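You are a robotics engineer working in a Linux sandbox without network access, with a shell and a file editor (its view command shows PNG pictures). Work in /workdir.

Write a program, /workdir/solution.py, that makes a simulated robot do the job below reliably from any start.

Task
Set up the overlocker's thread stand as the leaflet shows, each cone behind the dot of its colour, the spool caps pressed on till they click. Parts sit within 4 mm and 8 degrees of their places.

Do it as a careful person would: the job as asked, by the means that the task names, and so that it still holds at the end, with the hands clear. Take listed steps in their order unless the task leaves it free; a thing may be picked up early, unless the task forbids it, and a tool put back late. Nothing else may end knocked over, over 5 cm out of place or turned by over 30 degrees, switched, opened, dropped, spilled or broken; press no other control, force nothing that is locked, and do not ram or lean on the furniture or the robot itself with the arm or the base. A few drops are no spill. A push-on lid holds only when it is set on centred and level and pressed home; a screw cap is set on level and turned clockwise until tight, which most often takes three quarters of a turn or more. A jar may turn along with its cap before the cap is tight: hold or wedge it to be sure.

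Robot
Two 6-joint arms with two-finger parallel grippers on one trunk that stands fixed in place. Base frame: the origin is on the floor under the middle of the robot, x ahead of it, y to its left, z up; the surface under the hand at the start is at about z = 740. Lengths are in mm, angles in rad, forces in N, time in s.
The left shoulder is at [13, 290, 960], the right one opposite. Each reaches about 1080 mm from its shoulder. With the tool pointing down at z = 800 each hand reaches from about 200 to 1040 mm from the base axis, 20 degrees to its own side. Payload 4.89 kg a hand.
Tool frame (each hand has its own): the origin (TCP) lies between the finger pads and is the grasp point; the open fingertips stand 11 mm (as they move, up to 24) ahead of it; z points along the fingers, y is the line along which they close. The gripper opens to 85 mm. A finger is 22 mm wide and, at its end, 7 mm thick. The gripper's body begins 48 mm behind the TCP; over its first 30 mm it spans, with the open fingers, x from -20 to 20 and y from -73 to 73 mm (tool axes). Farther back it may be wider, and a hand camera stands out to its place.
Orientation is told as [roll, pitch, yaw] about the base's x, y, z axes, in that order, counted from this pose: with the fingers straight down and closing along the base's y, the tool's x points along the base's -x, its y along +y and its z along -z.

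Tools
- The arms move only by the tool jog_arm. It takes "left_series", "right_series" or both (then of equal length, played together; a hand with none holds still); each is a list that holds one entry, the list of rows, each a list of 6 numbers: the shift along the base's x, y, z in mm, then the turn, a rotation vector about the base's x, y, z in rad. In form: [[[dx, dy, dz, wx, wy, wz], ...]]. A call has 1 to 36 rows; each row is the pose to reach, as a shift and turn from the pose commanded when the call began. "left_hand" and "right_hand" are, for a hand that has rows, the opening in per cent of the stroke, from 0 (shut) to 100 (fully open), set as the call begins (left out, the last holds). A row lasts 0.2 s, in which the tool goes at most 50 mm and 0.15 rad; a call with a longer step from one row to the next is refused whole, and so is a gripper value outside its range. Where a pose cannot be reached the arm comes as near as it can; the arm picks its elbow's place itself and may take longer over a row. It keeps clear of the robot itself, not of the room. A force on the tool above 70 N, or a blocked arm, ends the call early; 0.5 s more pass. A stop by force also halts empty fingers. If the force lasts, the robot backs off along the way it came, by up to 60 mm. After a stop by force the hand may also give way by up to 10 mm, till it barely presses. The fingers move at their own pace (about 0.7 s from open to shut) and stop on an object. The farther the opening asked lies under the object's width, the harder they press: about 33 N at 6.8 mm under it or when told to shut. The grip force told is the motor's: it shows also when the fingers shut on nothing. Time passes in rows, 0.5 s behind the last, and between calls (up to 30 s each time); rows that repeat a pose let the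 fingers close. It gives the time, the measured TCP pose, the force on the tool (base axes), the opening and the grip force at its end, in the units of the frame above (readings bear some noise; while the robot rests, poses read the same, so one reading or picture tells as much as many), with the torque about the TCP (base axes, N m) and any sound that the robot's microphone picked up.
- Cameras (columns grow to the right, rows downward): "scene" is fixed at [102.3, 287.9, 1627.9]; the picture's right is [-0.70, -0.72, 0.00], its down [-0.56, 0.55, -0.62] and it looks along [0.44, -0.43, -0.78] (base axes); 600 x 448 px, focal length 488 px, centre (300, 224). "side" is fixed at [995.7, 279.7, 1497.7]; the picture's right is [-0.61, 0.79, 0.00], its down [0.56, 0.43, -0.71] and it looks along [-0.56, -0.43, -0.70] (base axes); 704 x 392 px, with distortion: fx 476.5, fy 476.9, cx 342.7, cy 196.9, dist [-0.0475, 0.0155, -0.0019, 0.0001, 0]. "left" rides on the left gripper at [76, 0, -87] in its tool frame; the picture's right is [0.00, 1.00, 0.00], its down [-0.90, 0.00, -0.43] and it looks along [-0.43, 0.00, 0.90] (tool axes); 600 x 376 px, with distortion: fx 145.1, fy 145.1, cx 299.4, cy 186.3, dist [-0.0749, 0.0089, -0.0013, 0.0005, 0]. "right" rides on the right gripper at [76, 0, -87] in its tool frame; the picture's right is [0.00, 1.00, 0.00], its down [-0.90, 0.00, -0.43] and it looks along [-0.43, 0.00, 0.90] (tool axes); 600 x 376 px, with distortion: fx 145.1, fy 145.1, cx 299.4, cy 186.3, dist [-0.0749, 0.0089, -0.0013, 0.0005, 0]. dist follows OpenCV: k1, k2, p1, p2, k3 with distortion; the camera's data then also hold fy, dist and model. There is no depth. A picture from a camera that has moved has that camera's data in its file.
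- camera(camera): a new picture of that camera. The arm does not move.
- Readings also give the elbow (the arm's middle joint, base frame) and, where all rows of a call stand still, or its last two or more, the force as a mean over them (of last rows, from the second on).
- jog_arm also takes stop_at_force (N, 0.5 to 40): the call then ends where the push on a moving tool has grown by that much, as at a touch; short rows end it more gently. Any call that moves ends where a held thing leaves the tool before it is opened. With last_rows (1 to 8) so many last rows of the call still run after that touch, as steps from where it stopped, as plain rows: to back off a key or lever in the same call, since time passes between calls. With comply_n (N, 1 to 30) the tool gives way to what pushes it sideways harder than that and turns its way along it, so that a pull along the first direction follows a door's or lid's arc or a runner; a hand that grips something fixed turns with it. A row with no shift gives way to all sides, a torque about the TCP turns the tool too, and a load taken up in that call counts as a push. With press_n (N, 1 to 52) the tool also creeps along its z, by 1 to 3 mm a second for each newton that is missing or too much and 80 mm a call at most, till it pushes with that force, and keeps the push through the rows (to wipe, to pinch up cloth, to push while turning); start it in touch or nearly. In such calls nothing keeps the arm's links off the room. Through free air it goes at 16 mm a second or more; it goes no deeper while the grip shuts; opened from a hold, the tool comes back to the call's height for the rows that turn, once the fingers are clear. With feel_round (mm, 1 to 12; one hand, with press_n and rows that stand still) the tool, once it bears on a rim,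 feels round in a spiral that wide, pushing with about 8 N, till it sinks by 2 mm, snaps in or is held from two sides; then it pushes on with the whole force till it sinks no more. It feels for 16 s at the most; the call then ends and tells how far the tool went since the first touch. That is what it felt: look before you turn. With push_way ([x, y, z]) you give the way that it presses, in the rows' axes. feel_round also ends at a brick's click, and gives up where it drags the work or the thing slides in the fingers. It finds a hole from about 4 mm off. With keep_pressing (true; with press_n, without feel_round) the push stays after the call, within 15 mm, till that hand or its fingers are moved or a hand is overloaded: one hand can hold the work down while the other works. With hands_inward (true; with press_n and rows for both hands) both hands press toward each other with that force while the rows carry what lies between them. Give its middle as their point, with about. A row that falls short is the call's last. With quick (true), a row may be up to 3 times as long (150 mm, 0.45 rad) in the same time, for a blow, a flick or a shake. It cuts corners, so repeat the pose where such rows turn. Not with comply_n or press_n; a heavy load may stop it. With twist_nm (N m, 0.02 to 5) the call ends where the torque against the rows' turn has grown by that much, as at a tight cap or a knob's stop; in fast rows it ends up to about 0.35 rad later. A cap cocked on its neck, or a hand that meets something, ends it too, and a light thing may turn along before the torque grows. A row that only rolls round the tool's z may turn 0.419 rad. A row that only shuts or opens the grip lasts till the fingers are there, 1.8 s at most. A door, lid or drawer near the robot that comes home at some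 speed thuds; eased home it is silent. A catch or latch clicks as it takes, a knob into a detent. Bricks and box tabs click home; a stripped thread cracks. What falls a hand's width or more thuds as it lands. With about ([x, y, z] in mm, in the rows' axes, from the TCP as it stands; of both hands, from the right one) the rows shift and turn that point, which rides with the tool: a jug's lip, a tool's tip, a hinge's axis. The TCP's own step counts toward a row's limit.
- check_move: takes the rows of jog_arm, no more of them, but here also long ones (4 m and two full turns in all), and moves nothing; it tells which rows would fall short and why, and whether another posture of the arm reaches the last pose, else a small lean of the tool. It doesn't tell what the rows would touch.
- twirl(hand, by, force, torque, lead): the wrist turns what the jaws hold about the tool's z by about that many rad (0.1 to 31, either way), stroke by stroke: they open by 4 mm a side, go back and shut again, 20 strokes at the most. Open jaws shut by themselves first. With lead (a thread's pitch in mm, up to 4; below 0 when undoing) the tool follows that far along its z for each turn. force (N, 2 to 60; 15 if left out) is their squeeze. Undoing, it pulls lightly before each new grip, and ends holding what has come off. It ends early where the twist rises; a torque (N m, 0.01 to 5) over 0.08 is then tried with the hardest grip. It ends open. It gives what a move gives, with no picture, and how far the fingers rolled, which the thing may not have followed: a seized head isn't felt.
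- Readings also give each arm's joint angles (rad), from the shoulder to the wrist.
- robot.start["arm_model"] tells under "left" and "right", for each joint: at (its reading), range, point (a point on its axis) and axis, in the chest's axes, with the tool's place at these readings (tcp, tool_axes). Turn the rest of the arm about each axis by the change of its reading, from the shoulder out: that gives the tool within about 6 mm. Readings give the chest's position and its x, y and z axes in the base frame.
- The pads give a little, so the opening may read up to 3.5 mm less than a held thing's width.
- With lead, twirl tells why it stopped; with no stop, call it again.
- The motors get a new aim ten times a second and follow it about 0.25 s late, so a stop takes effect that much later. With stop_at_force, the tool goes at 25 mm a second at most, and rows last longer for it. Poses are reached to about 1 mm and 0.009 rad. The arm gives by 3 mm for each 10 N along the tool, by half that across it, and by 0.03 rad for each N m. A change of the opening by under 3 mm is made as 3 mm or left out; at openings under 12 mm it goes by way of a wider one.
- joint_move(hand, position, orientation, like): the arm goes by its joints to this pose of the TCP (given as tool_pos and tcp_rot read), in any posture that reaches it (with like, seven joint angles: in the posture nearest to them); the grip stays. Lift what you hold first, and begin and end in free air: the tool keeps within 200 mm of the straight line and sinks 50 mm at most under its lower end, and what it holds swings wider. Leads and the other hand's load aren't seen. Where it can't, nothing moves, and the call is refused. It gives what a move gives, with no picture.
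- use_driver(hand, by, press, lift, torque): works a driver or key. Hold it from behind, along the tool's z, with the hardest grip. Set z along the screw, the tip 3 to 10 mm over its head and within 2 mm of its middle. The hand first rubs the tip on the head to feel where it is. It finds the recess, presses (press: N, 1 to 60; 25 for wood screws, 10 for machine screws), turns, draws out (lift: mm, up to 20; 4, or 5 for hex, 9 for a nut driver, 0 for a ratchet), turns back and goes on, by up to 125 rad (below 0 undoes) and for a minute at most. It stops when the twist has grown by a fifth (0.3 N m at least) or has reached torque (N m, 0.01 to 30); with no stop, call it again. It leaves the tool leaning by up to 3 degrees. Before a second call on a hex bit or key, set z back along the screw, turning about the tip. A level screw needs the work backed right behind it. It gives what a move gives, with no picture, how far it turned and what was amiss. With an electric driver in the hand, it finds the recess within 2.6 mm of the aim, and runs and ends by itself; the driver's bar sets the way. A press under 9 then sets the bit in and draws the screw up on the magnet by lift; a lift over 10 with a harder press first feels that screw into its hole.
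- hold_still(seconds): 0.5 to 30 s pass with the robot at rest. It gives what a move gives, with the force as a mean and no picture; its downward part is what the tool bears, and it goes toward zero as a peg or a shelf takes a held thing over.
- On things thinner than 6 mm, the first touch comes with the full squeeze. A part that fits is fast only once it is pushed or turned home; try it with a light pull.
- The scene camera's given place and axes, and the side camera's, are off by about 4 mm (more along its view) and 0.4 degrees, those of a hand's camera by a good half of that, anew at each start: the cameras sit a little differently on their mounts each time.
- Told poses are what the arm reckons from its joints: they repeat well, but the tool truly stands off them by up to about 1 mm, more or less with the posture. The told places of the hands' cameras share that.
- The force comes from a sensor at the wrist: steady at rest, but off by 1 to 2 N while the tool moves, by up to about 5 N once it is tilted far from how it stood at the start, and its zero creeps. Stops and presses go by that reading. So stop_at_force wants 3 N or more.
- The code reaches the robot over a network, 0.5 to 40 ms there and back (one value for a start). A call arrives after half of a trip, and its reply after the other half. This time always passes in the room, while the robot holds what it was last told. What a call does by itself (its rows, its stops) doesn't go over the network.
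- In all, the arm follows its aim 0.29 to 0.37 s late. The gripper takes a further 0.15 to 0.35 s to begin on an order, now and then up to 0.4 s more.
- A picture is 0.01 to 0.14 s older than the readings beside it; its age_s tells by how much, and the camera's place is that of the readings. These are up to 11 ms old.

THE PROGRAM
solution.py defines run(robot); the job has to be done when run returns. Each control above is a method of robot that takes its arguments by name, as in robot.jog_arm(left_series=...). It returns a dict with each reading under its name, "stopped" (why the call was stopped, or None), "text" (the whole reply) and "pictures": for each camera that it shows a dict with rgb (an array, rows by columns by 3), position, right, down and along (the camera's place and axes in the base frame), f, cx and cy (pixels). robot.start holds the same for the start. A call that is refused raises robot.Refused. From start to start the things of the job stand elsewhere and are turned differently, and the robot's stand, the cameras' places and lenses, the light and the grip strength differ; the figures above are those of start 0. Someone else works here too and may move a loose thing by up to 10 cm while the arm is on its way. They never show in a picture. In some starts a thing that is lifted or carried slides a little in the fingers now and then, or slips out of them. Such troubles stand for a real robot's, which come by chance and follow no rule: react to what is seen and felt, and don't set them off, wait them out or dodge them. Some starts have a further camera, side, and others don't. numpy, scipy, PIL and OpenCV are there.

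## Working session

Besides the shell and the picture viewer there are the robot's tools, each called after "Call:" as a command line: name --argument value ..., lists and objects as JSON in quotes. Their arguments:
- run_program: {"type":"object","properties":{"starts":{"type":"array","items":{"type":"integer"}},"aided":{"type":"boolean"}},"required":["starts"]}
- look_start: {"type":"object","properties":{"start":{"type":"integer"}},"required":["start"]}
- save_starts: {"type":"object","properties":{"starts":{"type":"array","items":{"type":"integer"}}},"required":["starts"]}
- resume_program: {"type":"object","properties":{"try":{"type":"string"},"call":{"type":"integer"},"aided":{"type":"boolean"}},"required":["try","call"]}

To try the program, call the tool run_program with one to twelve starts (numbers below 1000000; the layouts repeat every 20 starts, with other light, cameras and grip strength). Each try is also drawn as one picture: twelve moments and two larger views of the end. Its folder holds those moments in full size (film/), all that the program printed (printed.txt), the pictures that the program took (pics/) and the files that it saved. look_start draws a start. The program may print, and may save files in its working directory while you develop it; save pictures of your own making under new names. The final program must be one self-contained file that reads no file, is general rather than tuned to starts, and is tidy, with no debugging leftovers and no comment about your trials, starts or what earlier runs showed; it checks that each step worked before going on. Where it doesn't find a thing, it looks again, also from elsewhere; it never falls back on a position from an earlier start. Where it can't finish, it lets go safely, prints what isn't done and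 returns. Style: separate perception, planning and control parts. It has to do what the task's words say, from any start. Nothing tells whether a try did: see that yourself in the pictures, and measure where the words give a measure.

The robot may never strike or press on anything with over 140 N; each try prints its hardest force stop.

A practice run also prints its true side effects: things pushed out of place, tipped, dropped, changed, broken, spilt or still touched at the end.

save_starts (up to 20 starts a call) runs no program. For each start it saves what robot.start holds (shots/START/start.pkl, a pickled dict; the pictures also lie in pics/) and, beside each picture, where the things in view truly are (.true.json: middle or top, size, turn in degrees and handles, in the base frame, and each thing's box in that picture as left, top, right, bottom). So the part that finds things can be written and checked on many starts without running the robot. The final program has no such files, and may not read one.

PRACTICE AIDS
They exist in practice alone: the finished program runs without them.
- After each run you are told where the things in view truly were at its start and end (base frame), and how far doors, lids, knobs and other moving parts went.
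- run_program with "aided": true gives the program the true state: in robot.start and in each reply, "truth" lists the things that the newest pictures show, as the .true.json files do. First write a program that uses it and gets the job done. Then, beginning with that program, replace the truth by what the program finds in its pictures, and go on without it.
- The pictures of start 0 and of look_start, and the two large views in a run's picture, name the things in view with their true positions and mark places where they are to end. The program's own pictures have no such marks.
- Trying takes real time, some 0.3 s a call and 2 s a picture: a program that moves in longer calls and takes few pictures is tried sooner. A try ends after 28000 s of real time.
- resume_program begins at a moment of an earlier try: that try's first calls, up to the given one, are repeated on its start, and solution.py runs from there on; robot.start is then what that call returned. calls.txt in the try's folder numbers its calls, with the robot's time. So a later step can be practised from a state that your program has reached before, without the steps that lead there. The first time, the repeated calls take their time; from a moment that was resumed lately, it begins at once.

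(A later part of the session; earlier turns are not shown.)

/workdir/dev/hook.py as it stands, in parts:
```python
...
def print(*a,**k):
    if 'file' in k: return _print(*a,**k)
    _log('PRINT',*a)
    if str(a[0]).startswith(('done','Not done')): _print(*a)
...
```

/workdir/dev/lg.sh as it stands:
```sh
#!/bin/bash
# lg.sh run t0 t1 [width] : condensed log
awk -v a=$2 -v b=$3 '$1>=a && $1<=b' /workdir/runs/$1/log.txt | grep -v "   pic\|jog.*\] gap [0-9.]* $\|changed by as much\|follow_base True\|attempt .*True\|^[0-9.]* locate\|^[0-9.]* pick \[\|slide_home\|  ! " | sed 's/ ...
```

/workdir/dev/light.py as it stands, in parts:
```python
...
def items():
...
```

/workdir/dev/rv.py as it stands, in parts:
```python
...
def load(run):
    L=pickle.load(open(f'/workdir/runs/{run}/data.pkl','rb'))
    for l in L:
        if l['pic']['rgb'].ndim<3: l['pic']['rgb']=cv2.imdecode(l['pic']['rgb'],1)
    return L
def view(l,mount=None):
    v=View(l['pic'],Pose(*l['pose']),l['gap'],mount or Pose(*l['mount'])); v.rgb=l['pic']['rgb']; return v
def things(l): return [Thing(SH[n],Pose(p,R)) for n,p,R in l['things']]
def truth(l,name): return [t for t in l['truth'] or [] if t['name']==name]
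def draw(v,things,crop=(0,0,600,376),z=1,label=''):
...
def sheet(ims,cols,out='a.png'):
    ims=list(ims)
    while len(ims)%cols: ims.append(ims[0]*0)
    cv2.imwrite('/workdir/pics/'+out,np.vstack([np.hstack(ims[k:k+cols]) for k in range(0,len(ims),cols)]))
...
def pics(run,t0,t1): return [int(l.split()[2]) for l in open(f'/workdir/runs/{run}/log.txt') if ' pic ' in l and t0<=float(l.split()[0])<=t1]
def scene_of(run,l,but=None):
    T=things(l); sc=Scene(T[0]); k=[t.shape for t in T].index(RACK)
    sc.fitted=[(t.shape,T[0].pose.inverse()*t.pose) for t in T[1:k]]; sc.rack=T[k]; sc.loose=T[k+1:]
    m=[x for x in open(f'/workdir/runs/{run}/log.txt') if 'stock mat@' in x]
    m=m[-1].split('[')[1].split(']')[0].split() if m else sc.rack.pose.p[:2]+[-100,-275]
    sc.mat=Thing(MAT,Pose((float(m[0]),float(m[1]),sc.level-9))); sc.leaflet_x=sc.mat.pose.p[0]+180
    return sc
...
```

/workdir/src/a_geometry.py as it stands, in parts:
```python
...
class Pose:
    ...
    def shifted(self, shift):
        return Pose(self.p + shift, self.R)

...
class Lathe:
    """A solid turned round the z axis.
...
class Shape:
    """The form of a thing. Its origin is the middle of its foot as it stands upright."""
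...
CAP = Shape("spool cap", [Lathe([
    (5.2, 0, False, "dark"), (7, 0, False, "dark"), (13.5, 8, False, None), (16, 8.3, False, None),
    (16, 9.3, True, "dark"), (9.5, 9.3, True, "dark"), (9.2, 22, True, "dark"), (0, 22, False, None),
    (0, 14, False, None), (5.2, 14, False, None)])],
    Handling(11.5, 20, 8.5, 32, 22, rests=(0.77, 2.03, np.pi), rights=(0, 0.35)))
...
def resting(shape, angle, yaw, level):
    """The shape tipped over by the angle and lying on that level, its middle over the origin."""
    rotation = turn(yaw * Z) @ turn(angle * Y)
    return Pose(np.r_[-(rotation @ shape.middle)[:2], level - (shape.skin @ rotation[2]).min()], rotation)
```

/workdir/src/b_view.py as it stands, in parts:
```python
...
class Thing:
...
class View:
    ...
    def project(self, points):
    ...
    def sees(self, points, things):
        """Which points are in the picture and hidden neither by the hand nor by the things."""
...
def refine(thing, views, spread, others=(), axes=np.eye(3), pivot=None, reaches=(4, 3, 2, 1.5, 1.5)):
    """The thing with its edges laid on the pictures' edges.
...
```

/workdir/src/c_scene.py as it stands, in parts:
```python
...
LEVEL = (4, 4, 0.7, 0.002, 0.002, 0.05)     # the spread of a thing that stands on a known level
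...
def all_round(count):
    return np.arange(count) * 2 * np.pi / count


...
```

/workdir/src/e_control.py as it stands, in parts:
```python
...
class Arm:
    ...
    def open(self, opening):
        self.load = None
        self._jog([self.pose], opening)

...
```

```bash
cd /workdir && awk '$1>=1035 && $1<=1065' runs/016_start205/log.txt | cut -c1-330 | head -40
```

```text
1038.4    jog r 20 [442.9, -105.3, 818.6] [0.0, 0.391, 0.004] F [0.5, 0.0, -1.1] gap 52.0 
1038.4    pic 157
1038.4 measure [spool cap@[ 437.3 -105.1  760.6] ax[   0    0 -100] s0.64 (err [ 0.3 -0.1  0.6] tilt 180), [View, View], 1.50] -> True cpu0.1
1043.5    jog r 25 [432.8, -100.9, 821.5] [-0.005, 0.398, -2.641] F [-1.3, -0.6, 0.5] gap 52.0 ['right hand out of reach, approached as far as the arm can: row 21 (row 21: joint 6 at its end (1 is at the shoulder); short by 3.0 mm and 0.175 rad)']
1044.3    jog r 4 [433.5, -102.6, 821.4] [-0.005, 0.398, -2.639] F [-0.9, -0.5, 0.6] gap 52.0 ['right hand out of reach, approached as far as the arm can: row 1 (row 1: joint 6 at its end (1 is at the shoulder); short by 1.0 mm and 0.087 rad)']
1045.2    jog r 6 [433.6, -103.3, 821.5] [-0.005, 0.398, -2.648] F [-1.3, -0.6, 0.6] gap 52.0 ['right hand out of reach, approached as far as the arm can: row 1 (row 1: joint 6 at its end (1 is at the shoulder); short by 2.0 mm and 0.105 rad)']
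1046.1    jog r 4 [434.0, -104.2, 821.6] [-0.005, 0.398, -2.65] F [-1.1, -0.5, 0.2] gap 52.0 ['right hand out of reach, approached as far as the arm can: row 1 (row 1: joint 6 at its end (1 is at the shoulder); short by 2.0 mm and 0.087 rad)']
1047.0    jog r 6 [434.5, -105.2, 821.6] [-0.005, 0.398, -2.65] F [-1.5, -0.3, 0.1] gap 52.0 ['right hand out of reach, approached as far as the arm can: row 1 (row 1: joint 6 at its end (1 is at the shoulder); short by 3.0 mm and 0.105 rad)']
1047.9    jog r 4 [435.0, -106.9, 821.7] [-0.005, 0.398, -2.657] F [-1.7, -0.4, 0.4] gap 52.0 ['right hand out of reach, approached as far as the arm can: row 1 (row 1: joint 6 at its end (1 is at the shoulder); short by 2.0 mm and 0.087 rad)']
1050.4    jog r 9 [435.0, -106.8, 783.8] [-0.007, 0.396, -2.658] F [-0.7, -0.8, 1.9] gap 52.0 ["stopped in row 9 (right hand): the force on the tool changed by as much as was asked; the commanded pose now lies on the row's line, as far along as the tool got"]
1050.4   ! pick the fingers met something over the spool cap
1050.4   ! attempt the fingers met something over the spool cap
1050.4 PRINT spool cap at -96 mm along the base: the fingers met something over the spool cap
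1051.7    jog r 1 [434.9, -106.8, 783.8] [-0.007, 0.396, -2.658] F [-1.2, -0.8, 0.8] gap 74.0 
1053.4    jog r 5 [434.4, -107.2, 898.6] [-0.007, 0.396, -2.658] F [-1.7, -0.5, -0.1] gap 74.0 
1053.4 locate [spool cap at -96 mm along the base] -> spool cap@[ 437.3 -105.1  760.6] ax[   0    0 -100] s0.64 (err [ 0.3 -0.1  0.6] tilt 180) cpu0.0
1053.4    check right hand would fall short: row 1, 2, 3, 4, 5, 6, 7, 8 (row 1: joint 6 at its end (1 is at the shoulder); short by 24.0 mm and 0.506 rad; another posture of the arm reaches the last pose)
1053.4    check right hand would fall short: row 1, 2, 3, 4, 5, 6, 7 (row 1: joint 6 at its end (1 is at the shoulder); short by 31.0 mm and 0.524 rad; another posture of the arm reaches the last pose)
1053.4    check right hand would fall short: row 1, 2, 3, 4, 5, 6, 7, 8 (row 1: joint 6 at its end (1 is at the shoulder); short by 23.0 mm and 0.646 rad; another posture of the arm reaches the last pose)
1053.4    check right hand would fall short: row 1, 2, 3, 4, 5, 6, 7, 8 (row 1: joint 6 at its end (1 is at the shoulder); short by 18.0 mm and 0.524 rad; another posture of the arm reaches the last pose)
1053.4    check right hand would fall short: row 1, 2, 3, 4, 5, 6 (row 1: joint 6 at its end (1 is at the shoulder); short by 45.0 mm and 0.541 rad; another posture of the arm reaches the last pose)
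1053.4    check right hand would fall short: row 1, 2, 3, 4, 5, 6, 7, 8 (row 1: joint 6 at its end (1 is at the shoulder); short by 18.0 mm and 0.646 rad; another posture of the arm reaches the last pose)
1053.4    check right hand would fall short: row 1, 2, 3, 4, 5, 6, 7 (row 1: joint 6 at its end (1 is at the shoulder); short by 23.0 mm and 0.559 rad; another posture of the arm reaches the last pose)
1053.4    check right hand would fall short: row 1, 2, 3, 4, 5, 6, 7, 8 (row 1: joint 6 at its end (1 is at the shoulder); short by 27.0 mm and 0.506 rad; another posture of the arm reaches the last pose)
1055.0    jog r 36 [435.5, -109.6, 934.7] [-0.014, 0.393, -2.669] F [-1.6, -0.4, 0.3] gap 74.0 ['right hand out of reach, approached as far as the arm can: row 4 (row 4: joint 6 at its end (1 is at the shoulder); short by 10.0 mm and 0.105 rad)']
1055.0   ! attempt a move was refused: row 1 steps farther than a row can; nothing moved
1055.0 PRINT spool cap at -96 mm along the base: a move was refused: row 1 steps farther than a row can; nothing moved
1056.3    jog r 1 [435.5, -109.5, 934.7] [-0.014, 0.393, -2.667] F [-1.7, -0.5, 0.0] gap 84.8 
1057.4    jog r 2 [435.2, -109.8, 944.8] [-0.014, 0.393, -2.667] F [-1.3, -0.5, 0.4] gap 84.8 
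1057.4 locate [spool cap at -96 mm along the base] -> spool cap@[ 437.3 -105.1  760.6] ax[   0    0 -100] s0.64 (err [ 0.3 -0.1  0.6] tilt 180) cpu0.0
1057.4    check right hand would fall short: row 1, 2, 3, 4, 5, 6, 7, 8 (row 1: joint 6 at its end (1 is at the shoulder); short by 32.0 mm and 0.506 rad; another posture of the arm reaches the last pose)
1057.4    check right hand would fall short: row 1, 2, 3, 4, 5, 6, 7 (row 1: joint 6 at its end (1 is at the shoulder); short by 42.0 mm and 0.524 rad; another posture of the arm reaches the last pose)
1057.4    check right hand would fall short: row 1, 2, 3, 4, 5, 6, 7, 8 (row 1: joint 6 at its end (1 is at the shoulder); short by 31.0 mm and 0.646 rad; another posture of the arm reaches the last pose)
1057.4    check right hand would fall short: row 1, 2, 3, 4, 5, 6, 7, 8 (row 1: joint 6 at its end (1 is at the shoulder); short by 27.0 mm and 0.524 rad; another posture of the arm reaches the last pose)
1057.4    check right hand would fall short: row 1, 2, 3, 4, 5, 6 (row 1: joint 6 at its end (1 is at the shoulder); short by 61.0 mm and 0.524 rad; another posture of the arm reaches the last pose)
1057.4    check right hand would fall short: row 1, 2, 3, 4, 5, 6, 7, 8 (row 1: joint 6 at its end (1 is at the shoulder); short by 27.0 mm and 0.646 rad; another posture of the arm reaches the last pose)
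1057.4    check right hand would fall short: row 1, 2, 3, 4, 5, 6, 7 (row 1: joint 6 at its end (1 is at the shoulder); short by 35.0 mm and 0.559 rad; another posture of the arm reaches the last pose)
1057.4    check right hand would fall short: row 1, 2, 3, 4, 5, 6, 7, 8 (row 1: joint 6 at its end (1 is at the shoulder); short by 34.0 mm and 0.506 rad; another posture of the arm reaches the last pose)
1058.9    jog r 35 [436.3, -112.3, 945.2] [-0.022, 0.394, -2.678] F [-1.3, -0.6, 0.3] gap 84.8 ['right hand out of reach, approached as far as the arm can: row 3 (row 3: joint 6 at its end (1 is at the shoulder); short by 10.0 mm and 0.105 rad)']
1058.9   ! attempt a move was refused: row 1 steps farther than a row can; nothing moved
```

```bash
cd /workdir && dev/lg.sh 016_start207 1040 1130 200 | head -40; echo ...; dev/lg.sh 016_start207 1195 1420 220 | grep -v "^[0-9.]* check" | head -70
```

```text
1042.7 measure [spool cap@[650.6 -190. 760.3] ax[0 0 100] s0.64 (err [0.6 -0. 0.3] tilt 0)] -> True
1047.9 measure [spool cap@[650.7 -190.3 760.4] ax[0 0 100] s0.63 (err [0.7 -0.3 0.4] tilt 0)] -> True
1051.0 PRINT FAULT spool cap row 10 of 17 [642.6, -124.3, 897.0]
1055.7 PRINT spool cap at -96: the spool cap slipped out of the right hand
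1068.0 find_strays -> [spool cap@[643.1 -236.9 759.7] ax[0 0 -100] s0.73 (err [0.1 1.1 -0.3] tilt 0)]
1084.6 examine -> spool cap@[642.8 -237.8 758.8] ax[0 0 -100] s0.72 (err [-0.2 0.2 -1.2] tilt 0)
1089.1 measure [spool cap@[642.8 -237.7 759.7] ax[0 0 -100] s0.76 (err [-0.2 0.3 -0.3] tilt 0)] -> True
1089.1 to_seat -> None
1089.1 landing -> [P[-9.4 0. -5.6] z[56 0 83] y[0 -100 0], P[654.9 -240.1 767.6] z[-90 0 -44] y[0 -100 0]]
1089.1 to_mat -> Plan lean -2.55 above False w 32 give 3.5 spot P[654.9 -240.1 767.6] z[-90 0 -44] y[0 -100 0]
1092.7 measure [spool cap@[642.8 -237.7 759.7] ax[0 0 -100] s0.76 (err [-0.2 0.3 -0.3] tilt 0)] -> False
1092.7 PRINT spool cap at -96: the spool cap has moved
1098.8 measure [spool cap@[642.8 -237.9 759.7] ax[0 0 -100] s0.80 (err [-0.2 0.1 -0.3] tilt 0)] -> True
1098.8 to_seat -> None
1098.8 landing -> [P[-9.4 0. -5.6] z[56 0 83] y[0 -100 0], P[654.9 -240.1 767.6] z[-90 0 -44] y[0 -100 0]]
1098.8 to_mat -> Plan lean -2.55 above False w 32 give 3.5 spot P[654.9 -240.1 767.6] z[-90 0 -44] y[0 -100 0]
1102.4 measure [spool cap@[642.8 -237.8 759.8] ax[0 0 -100] s0.56 (err [-0.2 0.2 -0.2] tilt 0)] -> True
1108.2 measure [spool cap@[642.8 -237.8 759.8] ax[0 0 -100] s0.56 (err [-0.2 0.2 -0.2] tilt 0)] -> False
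1108.2 PRINT spool cap at -96: the spool cap has moved
1116.9 measure [spool cap@[642.6 -237.7 759.7] ax[0 0 -100] s0.83 (err [-0.4 0.3 -0.3] tilt 0)] -> True
1116.9 to_seat -> None
1116.9 landing -> [P[-9.4 0. -5.6] z[56 0 83] y[0 -100 0], P[654.9 -240.1 767.6] z[-90 0 -44] y[0 -100 0]]
1116.9 to_mat -> Plan lean -2.55 above False w 32 give 3.5 spot P[654.9 -240.1 767.6] z[-90 0 -44] y[0 -100 0]
1120.5 measure [spool cap@[642.6 -237.6 759.7] ax[0 0 -100] s0.57 (err [-0.4 0.4 -0.3] tilt 0)] -> True
1126.3 measure [spool cap@[642.6 -237.6 759.7] ax[0 0 -100] s0.57 (err [-0.4 0.4 -0.3] tilt 0)] -> False
1126.3 PRINT spool cap at -96: the spool cap has moved
...
1200.0 measure [spool cap@[642.8 -237.5 759.7] ax[0 0 -100] s0.78 (err [-0.2 0.5 -0.3] tilt 0)] -> True
1200.0 to_seat -> None
1200.0 landing -> [P[-9.4 0. -5.6] z[56 0 83] y[0 -100 0], P[654.9 -240.1 767.6] z[-90 0 -44] y[0 -100 0]]
1200.0 to_mat -> Plan lean -2.55 above False w 32 give 3.5 spot P[654.9 -240.1 767.6] z[-90 0 -44] y[0 -100 0]
1203.6 measure [spool cap@[642.7 -237.5 759.8] ax[0 0 -100] s0.52 (err [-0.3 0.5 -0.2] tilt 0)] -> True
1208.4 measure [spool cap@[642.7 -237.5 759.8] ax[0 0 -100] s0.52 (err [-0.3 0.5 -0.2] tilt 0)] -> False
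1208.4 PRINT spool cap at -96: the spool cap has moved
1216.1 measure [spool cap@[642.9 -237.7 759.7] ax[0 0 -100] s0.80 (err [-0.1 0.3 -0.3] tilt 0)] -> True
1216.1 to_seat -> None
1216.1 landing -> [P[-9.4 0. -5.6] z[56 0 83] y[0 -100 0], P[654.9 -240.1 767.6] z[-90 0 -44] y[0 -100 0]]
1216.1 to_mat -> Plan lean -2.55 above False w 32 give 3.5 spot P[654.9 -240.1 767.6] z[-90 0 -44] y[0 -100 0]
1219.7 measure [spool cap@[642.9 -237.7 760. ] ax[0 0 -100] s0.54 (err [-0.1 0.3 0. ] tilt 0)] -> True
1222.9 jog r 18 [650.6, -230.5, 819.6] [0.003, -0.591, 3.117] F [0.5, 0.4, -0.1] gap 52.0 ['right hand out of reach, approached as far as the arm can: row 12 (row 12: joint 6 at its end (1 is at the shoulder); short by 1
1223.8 jog r 7 [650.9, -228.8, 819.4] [0.012, -0.586, 3.12] F [0.7, 0.7, 0.4] gap 52.0 ['right hand out of reach, approached as far as the arm can: row 1 (row 1: joint 6 at its end (1 is at the shoulder); short by 1.0 mm
1223.8 PRINT spool cap at -96: a move was refused: row 1 steps farther than a row can; nothing moved
1232.2 measure [spool cap@[642.7 -237.6 759.7] ax[0 0 -100] s0.80 (err [-0.3 0.4 -0.3] tilt 0)] -> True
1232.2 to_seat -> None
1232.2 landing -> [P[-9.4 0. -5.6] z[56 0 83] y[0 -100 0], P[654.9 -240.1 767.6] z[-90 0 -44] y[0 -100 0]]
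1232.2 to_mat -> Plan lean -2.55 above False w 32 give 3.5 spot P[654.9 -240.1 767.6] z[-90 0 -44] y[0 -100 0]
1235.6 measure [spool cap@[642.6 -237.5 759.9] ax[0 0 -100] s0.53 (err [-0.4 0.5 -0.1] tilt 0)] -> True
1238.8 jog r 15 [654.0, -228.7, 819.8] [0.014, -0.59, 3.127] F [0.9, 0.2, 0.6] gap 51.6 ['right hand out of reach, approached as far as the arm can: row 12 (row 12: joint 6 at its end (1 is at the shoulder); short by 1.0
1239.8 jog r 4 [653.2, -229.1, 818.6] [0.023, -0.585, 3.131] F [0.4, 0.3, 0.5] gap 51.6 ['right hand out of reach, approached as far as the arm can: row 2 (row 2: joint 6 at its end (1 is at the shoulder); short by 4.0 m
1239.8 PRINT spool cap at -96: the right arm fell short
1248.2 measure [spool cap@[642.7 -237.4 759.8] ax[0 0 -100] s0.81 (err [-0.3 0.6 -0.2] tilt 0)] -> True
1248.2 to_seat -> None
1248.2 landing -> [P[-9.4 0. -5.6] z[56 0 83] y[0 -100 0], P[654.9 -240.1 767.6] z[-90 0 -44] y[0 -100 0]]
1248.2 to_mat -> Plan lean -2.55 above False w 32 give 3.5 spot P[654.9 -240.1 767.6] z[-90 0 -44] y[0 -100 0]
1251.8 measure [spool cap@[642.7 -237.4 760.2] ax[0 0 -100] s0.55 (err [-0.3 0.6 0.2] tilt 0)] -> True
1258.5 measure [spool cap@[642.7 -237.4 760.2] ax[0 0 -100] s0.55 (err [-0.3 0.6 0.2] tilt 0)] -> False
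1258.5 PRINT spool cap at -96: the spool cap has moved
1266.5 measure [spool cap@[642.7 -237.5 759.8] ax[0 0 -100] s0.79 (err [-0.3 0.5 -0.2] tilt 0)] -> True
1266.5 to_seat -> None
1266.5 landing -> [P[-9.4 0. -5.6] z[56 0 83] y[0 -100 0], P[654.9 -240.1 767.6] z[-90 0 -44] y[0 -100 0]]
1266.5 to_mat -> Plan lean -2.55 above False w 32 give 3.5 spot P[654.9 -240.1 767.6] z[-90 0 -44] y[0 -100 0]
1270.2 measure [spool cap@[642.6 -237.5 759.8] ax[0 0 -100] s0.51 (err [-0.4 0.5 -0.2] tilt 0)] -> True
1275.6 measure [spool cap@[642.8 -237.6 760.8] ax[0 0 -100] s0.43 (err [-0.2 0.4 0.8] tilt 0)] -> True
1289.7 set_down [P[-9.4 0. -5.6] z[56 0 83] y[0 -100 0], P[654.9 -240.1 767.6] z[-90 0 -44] y[0 -100 0], 52] -> None
1289.7 attempt [spool cap at -96] -> False
1295.6 measure [spool cap@[648.9 -240.3 760.8] ax[-89 0 -45] s0.00 (err [22.9 1.7 0.8] tilt 0)] -> False
1295.6 PRINT spool cap at -96: the spool cap is no longer there
1307.9 measure [mast@[694.3 195.6 824.4] ax[0 0 100] s0.50 (err [-0.7 0.6 0.4] tilt 0)] -> True
1307.9 to_seat -> Plan lean 0.00 above True w 10 give 3.5 spot None
1310.1 measure [mast@[694.2 195.4 824.4] ax[0 0 100] s0.57 (err [-0.8 0.4 0.4] tilt 0)] -> True
1313.3 measure [mast@[694.2 195.4 824.4] ax[0 0 100] s0.64 (err [-0.8 0.4 0.4] tilt 0)] -> True
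1316.3 PRINT FAULT mast row 13 of 19 [684.4, 40.6, 961.8]
1321.6 PRINT mast at +0: the mast slipped out of the left hand
1334.3 find_pushed -> P[695. 285. 749.4] z[0 0 100] y[0 100 0]
1334.3 find_strays -> [mast@[811.1 -72.7 745.2] ax[-10 -99 0] s0.25 (err [127.1 -104.7 -102.8] tilt 0), mast@[804.7 -195.8 745.2] ax[18 -98 0] s0.25 (err [120.7 -227.8 -102.8] tilt 0)]
1352.4 find_pushed -> P[694.1 284.2 749.5] z[0 0 100] y[0 100 0]
1352.4 find_strays -> [mast@[798. -48.2 815.1] ax[0 0 100] s0.20 (err [114. -80.2 -32.9] tilt 0), mast@[795.9 -22.8 815. ] ax[0 0 100] s0.18 (err [111.9 -54.8 -33. ] tilt 0), mast@[803.6 664.5 815.1] ax[0 0 100] s0.17 (e
1374.9 find_pushed -> None
1374.9 find_strays -> [mast@[683. 12. 831.1] ax[0 0 100] s0.38 (err [-1. -20. -16.9] tilt 0), mast@[799.6 -29.2 745.1] ax[10 -100 0] s0.34 (err [115.6 -61.2 -102.9] tilt 0), mast@[799.4 -101.8 744.9] ax[-25 -97 0] s0.30 
1394.6 examine -> mast@[683.6 13.8 831. ] ax[0 0 100] s0.23 (err [-0.4 -18.2 -17. ] tilt 0)
1410.3 examine -> mast@[802.1 -31.1 745.1] ax[-7 100 0] s0.23 (err [118.1 -63.1 -102.9] tilt 0)
```

```bash
cd /workdir && python - <<'E'
import pickle
s=pickle.load(open('shots/1000/start.pkl','rb'))
for h in ('left','right'):
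    print(s['arm_model'][h]); print(s[h+'_joint angles'])
print(s.keys())
E
```

```text
{'at': [0.38188, 0.2693, 0.0, 1.60308, 1.87309, 1.5708, 0.38188], 'range': [[-2.96706, 2.96706], [-1.65806, 1.95477], [0.0, 0.0], [0.03491, 2.86234], [-1.15192, 4.76475], [-2.96706, 2.96706], [-3.05433, 3.05433]], 'point': [[60.0, 420.0, 0.0], [8.6, 291.9, 0.0], [8.6, 291.9, 0.0], [162.3, 371.4, 409.7], [509.6, 231.9, 293.3], [462.3, 114.0, 293.3], [555.2, 76.7, 193.3]], 'axis': [[0.0, 0.0, -1.0], [0.3727, 0.9279, 0.0], [0.0, 0.0, 0.0], [0.3727, 0.9279, 0.0], [-0.3727, -0.9279, 0.0], [0.9279, -0.3727, 0.0007], [-0.0006, 0.0002, 1.0]], 'slides': [False, False, False, False, False, False, False], 'tcp': [555.2, 76.7, 51.3], 'tool_axes': [[-1.0, 0.0001, -0.0006], [0.0001, 1.0, -0.0002], [0.0006, -0.0002, -1.0]]}
[0.382, 0.269, 0.0, 1.604, 1.873, 1.571, 0.382]
{'at': [-0.13806, -0.10367, 0.0, 1.95547, 1.85179, 1.57167, -0.1405], 'range': [[-2.96706, 2.96706], [-1.65806, 1.95477], [0.0, 0.0], [0.03491, 2.86234], [-1.15192, 4.76475], [-2.96706, 2.96706], [-3.05433, 3.05433]], 'point': [[60.0, -420.0, 0.0], [79.0, -283.3, 0.0], [79.0, -283.3, 0.0], [17.4, -407.0, 422.7], [390.4, -458.9, 314.0], [407.9, -333.1, 314.0], [506.9, -346.9, 214.0]], 'axis': [[0.0, 0.0, 1.0], [0.1377, 0.9905, 0.0], [0.0, 0.0, 0.0], [0.1377, 0.9905, 0.0], [-0.1377, -0.9905, 0.0], [-0.9905, 0.1377, 0.0], [-0.0001, -0.0009, -1.0]], 'slides': [False, False, False, False, False, False, False], 'tcp': [506.9, -347.1, 72.0], 'tool_axes': [[-1.0, -0.0024, 0.0001], [-0.0024, 1.0, -0.0009], [-0.0001, -0.0009, -1.0]]}
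[-0.138, -0.103, 0.0, 1.955, 1.852, 1.573, -0.141]
dict_keys(['stopped', 'text', 'clock', 'left_tool_pos', 'left_tcp_rot', 'left_wrist_force', 'left_wrist_torque', 'left_finger_gap', 'left_grasp_force', 'left_joint angles', 'left_elbow', 'right_tool_pos', 'right_tcp_rot', 'right_wrist_force', 'right_wrist_torque', 'right_finger_gap', 'right_grasp_force', 'right_joint angles', 'right_elbow', 'chest position', 'chest axes', 'pictures', 'arm_model'])
```

```bash
cd /workdir && python - <<'E'
exec(open('dev/rv.py').read())
run='016_start207'
L=load(run)
idx=pics(run,1068,1093)+pics(run,1270,1296)
print(idx)
ims=[]
for i in idx:
    v=view(L[i]); tr=truth(L[i],'spool cap'); print(i,tr[:1])
    c=v.project(np.array([[642,-238,760.]]))[0].astype(int)
    x0=int(np.clip(c[0]-40,0,520)); y0=int(np.clip(c[1]-40,0,296))
    ims.append(draw(v,[],(x0,y0,x0+80,y0+80),4,i))
sheet(ims,5)
E
```

```text
[171, 172, 173, 174, 175, 176, 206, 207, 208]
171 [{'name': 'spool cap', 'centre': [643.0, -238.0, 760.0], 'size': [32.0, 32.0, 22.0], 'yaw': -87.0, 'tilt': 0, 'foot_top_z': [749.0, 771.0]}]
172 [{'name': 'spool cap', 'centre': [643.0, -238.0, 760.0], 'size': [32.0, 32.0, 22.0], 'yaw': -87.0, 'tilt': 0, 'foot_top_z': [749.0, 771.0]}]
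173 [{'name': 'spool cap', 'centre': [643.0, -238.0, 760.0], 'size': [32.0, 32.0, 22.0], 'yaw': -87.0, 'tilt': 0, 'foot_top_z': [749.0, 771.0]}]
174 [{'name': 'spool cap', 'centre': [643.0, -238.0, 760.0], 'size': [32.0, 32.0, 22.0], 'yaw': -87.0, 'tilt': 0, 'foot_top_z': [749.0, 771.0]}]
175 [{'name': 'spool cap', 'centre': [643.0, -238.0, 760.0], 'size': [32.0, 32.0, 22.0], 'yaw': -87.0, 'tilt': 0, 'foot_top_z': [749.0, 771.0]}]
176 [{'name': 'spool cap', 'centre': [643.0, -238.0, 760.0], 'size': [32.0, 32.0, 22.0], 'yaw': -87.0, 'tilt': 0, 'foot_top_z': [749.0, 771.0]}]
206 [{'name': 'spool cap', 'centre': [643.0, -238.0, 760.0], 'size': [32.0, 32.0, 22.0], 'yaw': -87.0, 'tilt': 0, 'foot_top_z': [749.0, 771.0]}]
207 [{'name': 'spool cap', 'centre': [643.0, -238.0, 760.0], 'size': [32.0, 32.0, 22.0], 'yaw': -87.0, 'tilt': 0, 'foot_top_z': [749.0, 771.0]}]
208 [{'name': 'spool cap', 'centre': [626.0, -242.0, 760.0], 'size': [32.0, 32.0, 22.0], 'yaw': -114.0, 'tilt': 0, 'foot_top_z': [749.0, 771.0]}]
```

View /workdir/pics/a.png

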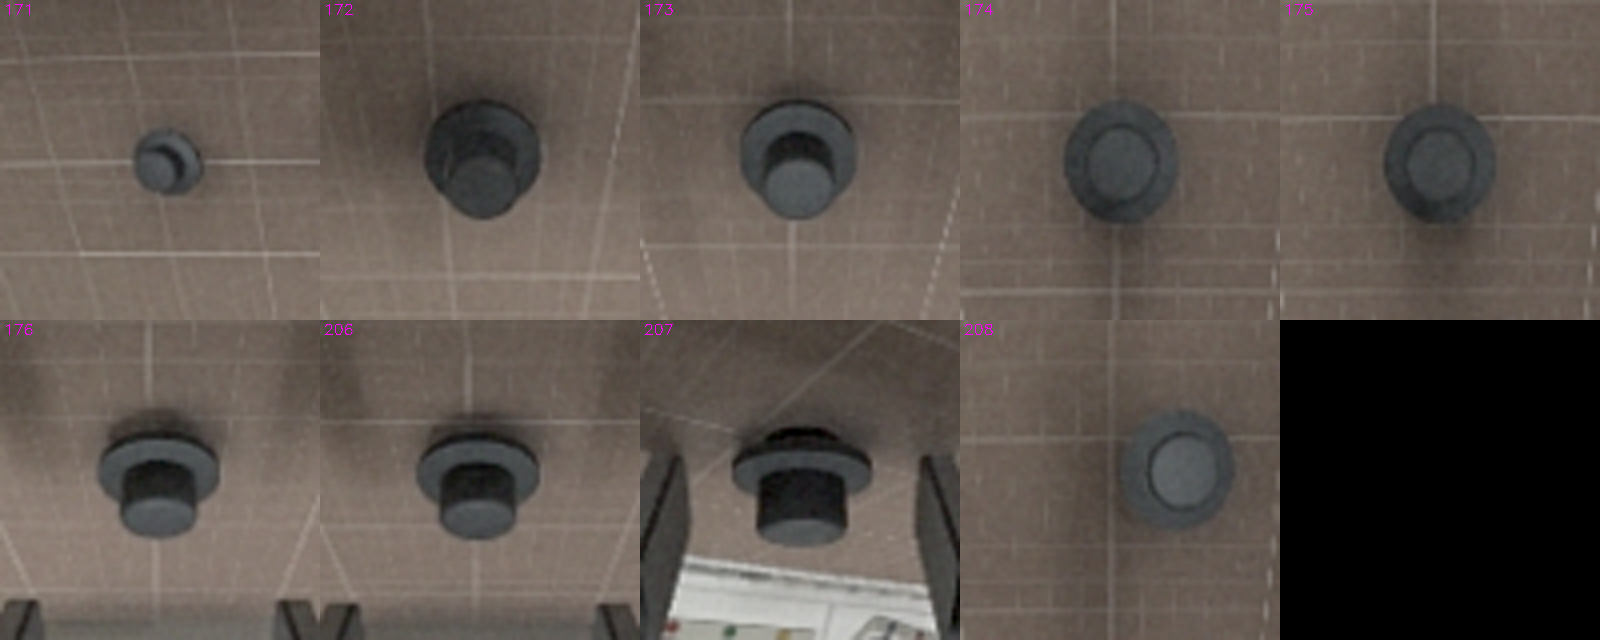

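```bash
cd /workdir && python - <<'E'
exec(open('dev/rv.py').read())
ims=[]
for run,c3,idx in (('016_start205',[437,-105,760.],None),('012_start0',[396,-250,760.],None)):
    L=load(run)
    idx=pics(run,1010,1040) if '205' in run else list(range(86,160))
    n=0
    for i in idx:
        v=view(L[i])
        if np.linalg.norm(v.camera.p-c3)>200 or not v.sees(np.array([c3]),[])[0]: continue
        tr=truth(L[i],'spool cap'); print(i,tr[:1])
        c=v.project(np.array([c3]))[0].astype(int)
        x0=int(np.clip(c[0]-40,0,520)); y0=int(np.clip(c[1]-40,0,296))
        ims.append(draw(v,[],(x0,y0,x0+80,y0+80),4,i)); n+=1
        if n==5: break
sheet(ims,5)
E
grep -l "spool cap.*tilt [1-9]" runs/*/log.txt
```

```text
153 [{'name': 'spool cap', 'centre': [437.0, -105.0, 760.0], 'size': [32.0, 32.0, 22.0], 'yaw': -154.0, 'tilt': 180, 'foot_top_z': [749.0, 771.0]}]
154 [{'name': 'spool cap', 'centre': [437.0, -105.0, 760.0], 'size': [32.0, 32.0, 22.0], 'yaw': -154.0, 'tilt': 180, 'foot_top_z': [749.0, 771.0]}]
155 [{'name': 'spool cap', 'centre': [437.0, -105.0, 760.0], 'size': [32.0, 32.0, 22.0], 'yaw': -154.0, 'tilt': 180, 'foot_top_z': [749.0, 771.0]}]
156 [{'name': 'spool cap', 'centre': [437.0, -105.0, 760.0], 'size': [32.0, 32.0, 22.0], 'yaw': -154.0, 'tilt': 180, 'foot_top_z': [749.0, 771.0]}]
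157 [{'name': 'spool cap', 'centre': [437.0, -105.0, 760.0], 'size': [32.0, 32.0, 22.0], 'yaw': -154.0, 'tilt': 180, 'foot_top_z': [749.0, 771.0]}]
89 [{'name': 'spool cap', 'centre': [550.0, -340.0, 760.0], 'size': [32.0, 32.0, 22.0], 'yaw': -90.0, 'tilt': 0, 'foot_top_z': [749.0, 771.0]}]
99 [{'name': 'spool cap', 'centre': [550.0, -340.0, 760.0], 'size': [32.0, 32.0, 22.0], 'yaw': -90.0, 'tilt': 0, 'foot_top_z': [749.0, 771.0]}]
100 [{'name': 'spool cap', 'centre': [550.0, -340.0, 760.0], 'size': [32.0, 32.0, 22.0], 'yaw': -90.0, 'tilt': 0, 'foot_top_z': [749.0, 771.0]}]
101 [{'name': 'spool cap', 'centre': [550.0, -340.0, 760.0], 'size': [32.0, 32.0, 22.0], 'yaw': -90.0, 'tilt': 0, 'foot_top_z': [749.0, 771.0]}]
102 [{'name': 'spool cap', 'centre': [550.0, -340.0, 760.0], 'size': [32.0, 32.0, 22.0], 'yaw': -90.0, 'tilt': 0, 'foot_top_z': [749.0, 771.0]}]
runs/011_start0/log.txt
runs/012_start1/log.txt
runs/012_start5/log.txt
runs/016_start203/log.txt
runs/016_start205/log.txt
runs/016_start206/log.txt
```

View /workdir/pics/a.png

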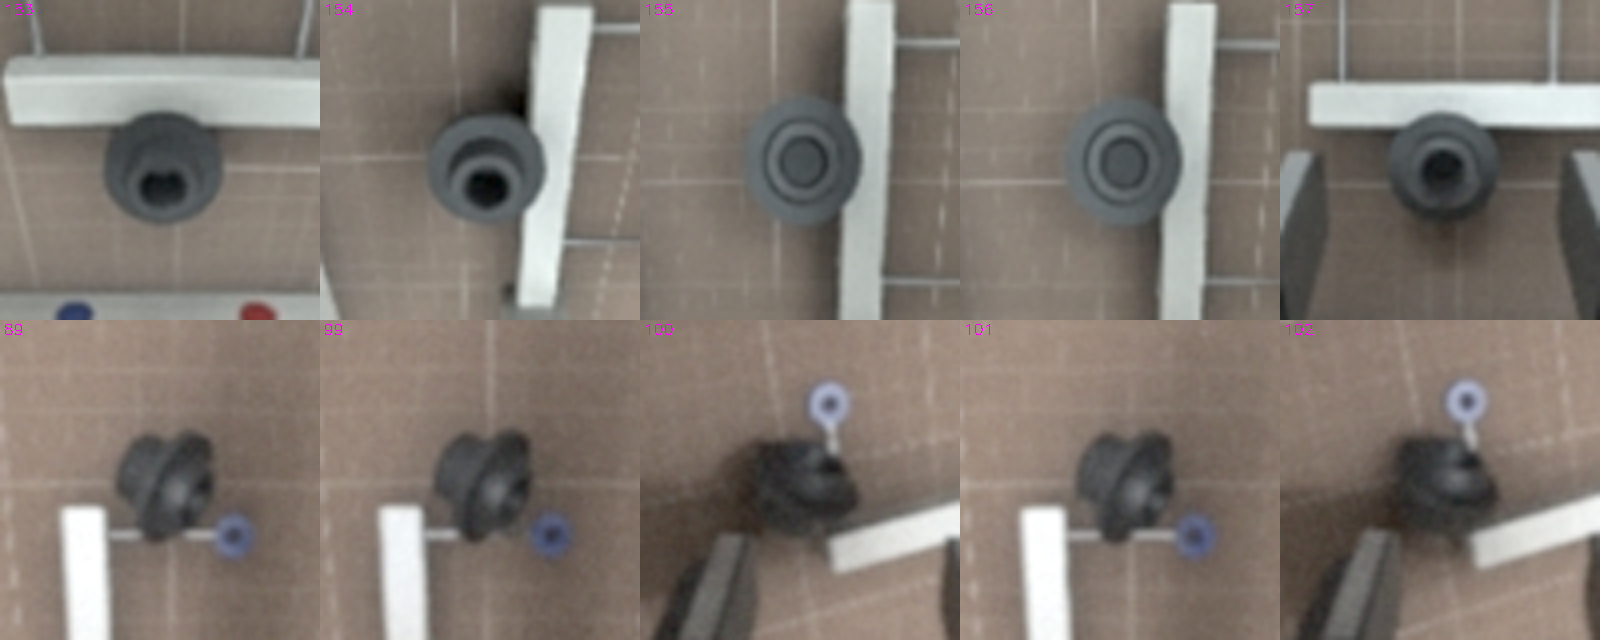

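```bash
cd /workdir && grep -n "spool cap.*tilt [1-9]" runs/016_start203/log.txt runs/016_start206/log.txt runs/012_start1/log.txt runs/012_start5/log.txt | grep "examine\|measure " | cut -c1-200 | head -20
cat > dev/capfit.py <<'E'
exec(open('/workdir/dev/rv.py').read())
def cap(profile): return Shape("spool cap",[Lathe(profile)],CAP.handling)
V={
'now':CAP,
'bore':cap([(5.8,0,True,"dark"),(7,0,False,"dark"),(13.5,8,False,None),(16,8.3,False,None),(16,9.3,True,"dark"),(9.5,9.3,True,"dark"),(9.2,22,True,"dark"),(0,22,False,None),(0,14,False,None),(5.2,14,False,None)]),
'bore+rim':cap([(5.8,0,True,"dark"),(9,0,True,"dark"),(10.6,7,False,"dark"),(16,7.5,False,None),(16,9.3,True,"dark"),(9.5,9.3,True,"dark"),(9.2,22,True,"dark"),(0,22,False,None),(0,14,False,None),(5.2,14,False,None)]),
'b+r2':cap([(5.8,0,True,"dark"),(8.5,0,True,"dark"),(10.6,7,False,"dark"),(16,7,False,None),(16,10,True,"dark"),(9.7,10,True,"dark"),(9.5,22,True,"dark"),(0,22,False,None),(0,14,False,None),(5.2,14,False,None)]),
'b+r3':cap([(5.8,0,True,"dark"),(8.5,0,False,"dark"),(10.6,7,False,"dark"),(16,7.5,False,None),(16,9.3,True,"dark"),(9.5,9.3,True,"dark"),(9.2,22,True,"dark"),(0,22,False,None),(0,14,False,None),(5.2,14,False,None)]),
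}
sets=[('016_start207',[172,173,174],[643,-238,760.]),('016_start205',[153,154,155],[437,-105,760.]),('012_start0',[99,100,102],[396,-250,760.])]
for run,idx,c in sets:
    L=load(run); vs=[view(L[i]) for i in idx]
    try: sc=scene_of(run,L[idx[0]])
    except Exception as e: print(e); continue
    others=[t for t in sc.things() if np.linalg.norm(t.centre-c)>15]
    for name,S in V.items():
        out=[]
        for ang in (0,0.77,2.03,np.pi):
            best=None
            for yaw in all_round(12 if 0<ang<3 else 1):
                p=resting(S,ang,yaw,sc.level).shifted([c[0],c[1],0])
                t=refine(Thing(S,p),vs,LEVEL,others,reaches=(5,3,2,1.5))
                if best is None or t.score>best.score: best=t
            out.append('%.2f%s'%(best.score,best.centre-c))
        print(run[-3:],name.ljust(9),*out)
E
python dev/capfit.py
```

```text
207 now       0.66[-0.2  0.1  0.8] 0.33[0.4 0.  2.7] 0.31[-0.7 -1.2  3. ] 0.64[-0.3  0.2 -0.3]
207 bore      0.66[-0.2  0.1  0.8] 0.33[0.4 0.  2.7] 0.31[-2.3 -0.8  3.3] 0.49[-0.3  0.2 -0.3]
207 bore+rim  0.67[-0.2  0.1  0.7] 0.31[-0.4 -0.3  3.8] 0.26[ 1.7 -0.2  3.4] 0.48[-0.5  0.3  0. ]
207 b+r2      0.67[-0.3  0.1  0.4] 0.32[-0.6 -0.3  3.8] 0.25[2.1 0.1 3.6] 0.52[-0.3  0.2 -0.7]
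207 b+r3      0.67[-0.2  0.1  0.7] 0.32[-0.3 -0.2  3.5] 0.28[-1.  -1.2  4.1] 0.47[-0.3  0.2 -0.3]
205 now       0.51[ 0.2 -0.2  2.1] 0.41[-2.2 -0.2  2.9] 0.39[-1.3  3.   3.8] 0.67[-0.1 -0.2  2. ]
205 bore      0.51[ 0.2 -0.2  2.1] 0.41[-2.2 -0.2  2.9] 0.31[-0.6  3.   3.6] 0.71[-0.1 -0.3  1.3]
205 bore+rim  0.49[ 0.  -0.2  1.8] 0.42[-2.3 -0.3  3.4] 0.28[-1.3  2.4  3.8] 0.65[-0.1 -0.3  1. ]
205 b+r2      0.50[0.1 0.  2.1] 0.40[-2.  -0.3  3.3] 0.28[-0.9 -0.3  3.9] 0.61[-0.1 -0.3  1. ]
205 b+r3      0.49[ 0.  -0.2  1.8] 0.42[-2.1 -0.3  3.2] 0.31[-0.5  2.6  3.7] 0.65[-0.1 -0.3  1.1]
rt0 now       0.24[-1.7  1.6  0.1] 0.31[ 0.6 -1.4  2. ] 0.51[-0.8  0.2  2.3] 0.34[-1.7  0.8  0.2]
rt0 bore      0.24[-1.7  1.6  0.1] 0.31[ 0.6 -1.4  2. ] 0.41[-0.8  0.2  2.2] 0.33[-0.8  0.3  0. ]
rt0 bore+rim  0.24[-1.7  1.7  0.1] 0.31[-1.7  0.6  3.2] 0.34[-0.4 -0.3  2.3] 0.25[-1.5  1.4  0.2]
rt0 b+r2      0.27[-1.7  1.4  0.1] 0.30[-1.7  0.3  3. ] 0.35[-0.3 -0.4  2.5] 0.23[-1.2  0.4 -0.1]
rt0 b+r3      0.24[-1.7  1.7  0.1] 0.31[-1.7  0.4  2.9] 0.39[-0.2 -0.4  2.5] 0.29[-1.3  0.2  0.1]
```

```bash
cd /workdir && python - <<'E'
s=open('dev/capfit.py').read()
i=s.index("'bore':"); j=s.index("}\nsets")
s=s[:i]+"".join("'bore%s':cap([(%s,0,True,'dark'),(%s,0,False,'dark'),(13.5,8,False,None),(16,8.3,False,None),(16,9.3,True,'dark'),(9.5,9.3,True,'dark'),(9.2,22,True,'dark'),(0,22,False,None),(0,14,False,None),(5.2,14,False,None)]),\n"%(r,r,q) for r,q in ((4.6,7),(5.2,7),(5.8,7),(6.4,7),(5.2,8),(5.8,8)))+s[j:]
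open('dev/capfit.py','w').write(s)
E
python dev/capfit.py; grep -n "spool cap" runs/016_start203/log.txt runs/016_start206/log.txt runs/016_start214/log.txt | grep "examine\|find_strays\|FAULT" | cut -c1-260
```

```text
207 now       0.66[-0.2  0.1  0.8] 0.33[0.4 0.  2.7] 0.31[-0.7 -1.2  3. ] 0.64[-0.3  0.2 -0.3]
207 bore4.6   0.66[-0.2  0.1  0.8] 0.33[0.4 0.  2.7] 0.32[-2.3 -0.4  3.2] 0.50[-0.3  0.3 -0.3]
207 bore5.2   0.66[-0.2  0.1  0.8] 0.32[ 0.3 -0.   3. ] 0.30[-2.2 -0.6  3.2] 0.47[-0.3  0.4  0.4]
207 bore5.8   0.66[-0.2  0.1  0.8] 0.32[ 0.3 -0.   3. ] 0.30[-1.8 -0.6  3.3] 0.47[-0.3  0.4  0.5]
207 bore6.4   0.66[-0.2  0.1  0.8] 0.33[0.4 0.  2.7] 0.31[-2.3 -0.8  3.2] 0.51[-0.3  0.2 -0.3]
205 now       0.51[ 0.2 -0.2  2.1] 0.41[-2.2 -0.2  2.9] 0.39[-1.3  3.   3.8] 0.67[-0.1 -0.2  2. ]
205 bore4.6   0.51[ 0.2 -0.2  2.1] 0.41[-2.2 -0.2  2.9] 0.32[-0.3  1.6  3.1] 0.65[-0.  -0.1  2. ]
205 bore5.2   0.51[ 0.2 -0.2  2.1] 0.42[-2.1 -0.3  3. ] 0.34[-1.   3.   3.8] 0.65[-0.1 -0.2  1.6]
205 bore5.8   0.51[ 0.2 -0.2  2.1] 0.42[-2.1 -0.3  3. ] 0.34[-1.   3.   3.8] 0.68[-0.1 -0.3  1.3]
205 bore6.4   0.51[ 0.2 -0.2  2.1] 0.41[-2.2 -0.2  2.9] 0.31[-0.9  2.9  3.7] 0.72[-0.1 -0.2  1.8]
rt0 now       0.24[-1.7  1.6  0.1] 0.31[ 0.6 -1.4  2. ] 0.51[-0.8  0.2  2.3] 0.34[-1.7  0.8  0.2]
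rt0 bore4.6   0.24[-1.7  1.6  0.1] 0.31[ 0.6 -1.4  2. ] 0.41[-1.   0.3  2.3] 0.34[-1.1  1.1  0.2]
rt0 bore5.2   0.24[-1.7  1.6  0.1] 0.31[ 0.4 -1.5  2.4] 0.38[-0.8  0.2  2.3] 0.33[-0.8  0.7  0.2]
rt0 bore5.8   0.24[-1.7  1.6  0.1] 0.31[ 0.4 -1.5  2.4] 0.39[-0.6  0.1  2.3] 0.33[-0.8  0.3  0. ]
rt0 bore6.4   0.24[-1.7  1.6  0.1] 0.31[ 0.6 -1.4  2. ] 0.42[-0.6  0.1  2.2] 0.31[-0.6  0.1 -0.1]
runs/016_start203/log.txt:1161:1565.6 PRINT FAULT spool cap row 17 of 23 [488.7, -114.3, 896.7]
runs/016_start203/log.txt:1174:1585.0 find_strays  -> [spool cap@[573.3 -88.  760.5] ax[   0    0 -100] s0.52 (err [ 73.3 152.    0.5] tilt 0), spool cap@[ 664.9 -174.2  778. ] ax[-34  65  69] s0.17 (err [164.9  65.8  18. ] tilt 0), spool cap@[536.4 111.4 762.
runs/016_start203/log.txt:1181:1601.9 examine  -> spool cap@[576.3 -86.9 762.4] ax[ 83  35 -44] s0.30 (err [ 76.3 153.1   2.4] tilt 0) cpu1.9
runs/016_start203/log.txt:1198:1635.3 find_strays  -> [spool cap@[314.9 224.8 760.2] ax[   0    0 -100] s0.25 (err [-185.1  464.8    0.2] tilt 0), spool cap@[572.8 -80.1 762.2] ax[-64  27  72] s0.20 (err [ 72.8 159.9   2.2] tilt 0)] cpu4.7
runs/016_start203/log.txt:1206:1659.9 examine  -> spool cap@[313.1 226.7 762.8] ax[-83  35 -44] s0.02 (err [-186.9  466.7    2.8] tilt 0) cpu1.5
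runs/016_start203/log.txt:1213:1677.3 examine  -> spool cap@[576.  -85.3 763. ] ax[ 71 -55 -44] s0.26 (err [ 76.  154.7   3. ] tilt 0) cpu1.8
runs/016_start203/log.txt:1220:1696.4 examine  -> spool cap@[ 668.  -172.5  774.7] ax[-47  24  85] s0.15 (err [168.   67.5  14.7] tilt 0) cpu1.5
runs/016_start206/log.txt:932:1284.7 PRINT FAULT spool cap row 1 of 26 [749.4, -249.7, 799.8]
runs/016_start206/log.txt:945:1301.7 find_strays  -> [spool cap@[ 747.4 -249.6  758.9] ax[   0    0 -100] s0.77 (err [ -2.6 -59.6  -1.1] tilt 0)] cpu3.4
runs/016_start206/log.txt:952:1318.2 examine  -> spool cap@[ 747.4 -249.5  760.1] ax[  0   0 100] s0.76 (err [ -2.6 -59.5   0.1] tilt 0) cpu1.6
runs/016_start214/log.txt:558:665.8 PRINT FAULT spool cap row 19 of 25 [522.6, -71.0, 897.3]
runs/016_start214/log.txt:571:685.4 find_strays  -> [spool cap@[506.5 -71.3 762.4] ax[-90  -4 -44] s0.46 (err [-93.5 173.7   2.4] tilt 0), spool cap@[375.5  -9.  786.4] ax[ 93   0 -37] s0.21 (err [-224.5  236.    26.4] tilt 0), spool cap@[375.7 -39.2 786.6] ax
runs/016_start214/log.txt:578:704.0 examine  -> spool cap@[506.3 -71.1 761.9] ax[-92  -6 -39] s0.36 (err [-93.7 173.9   1.9] tilt 0) cpu2.5
```

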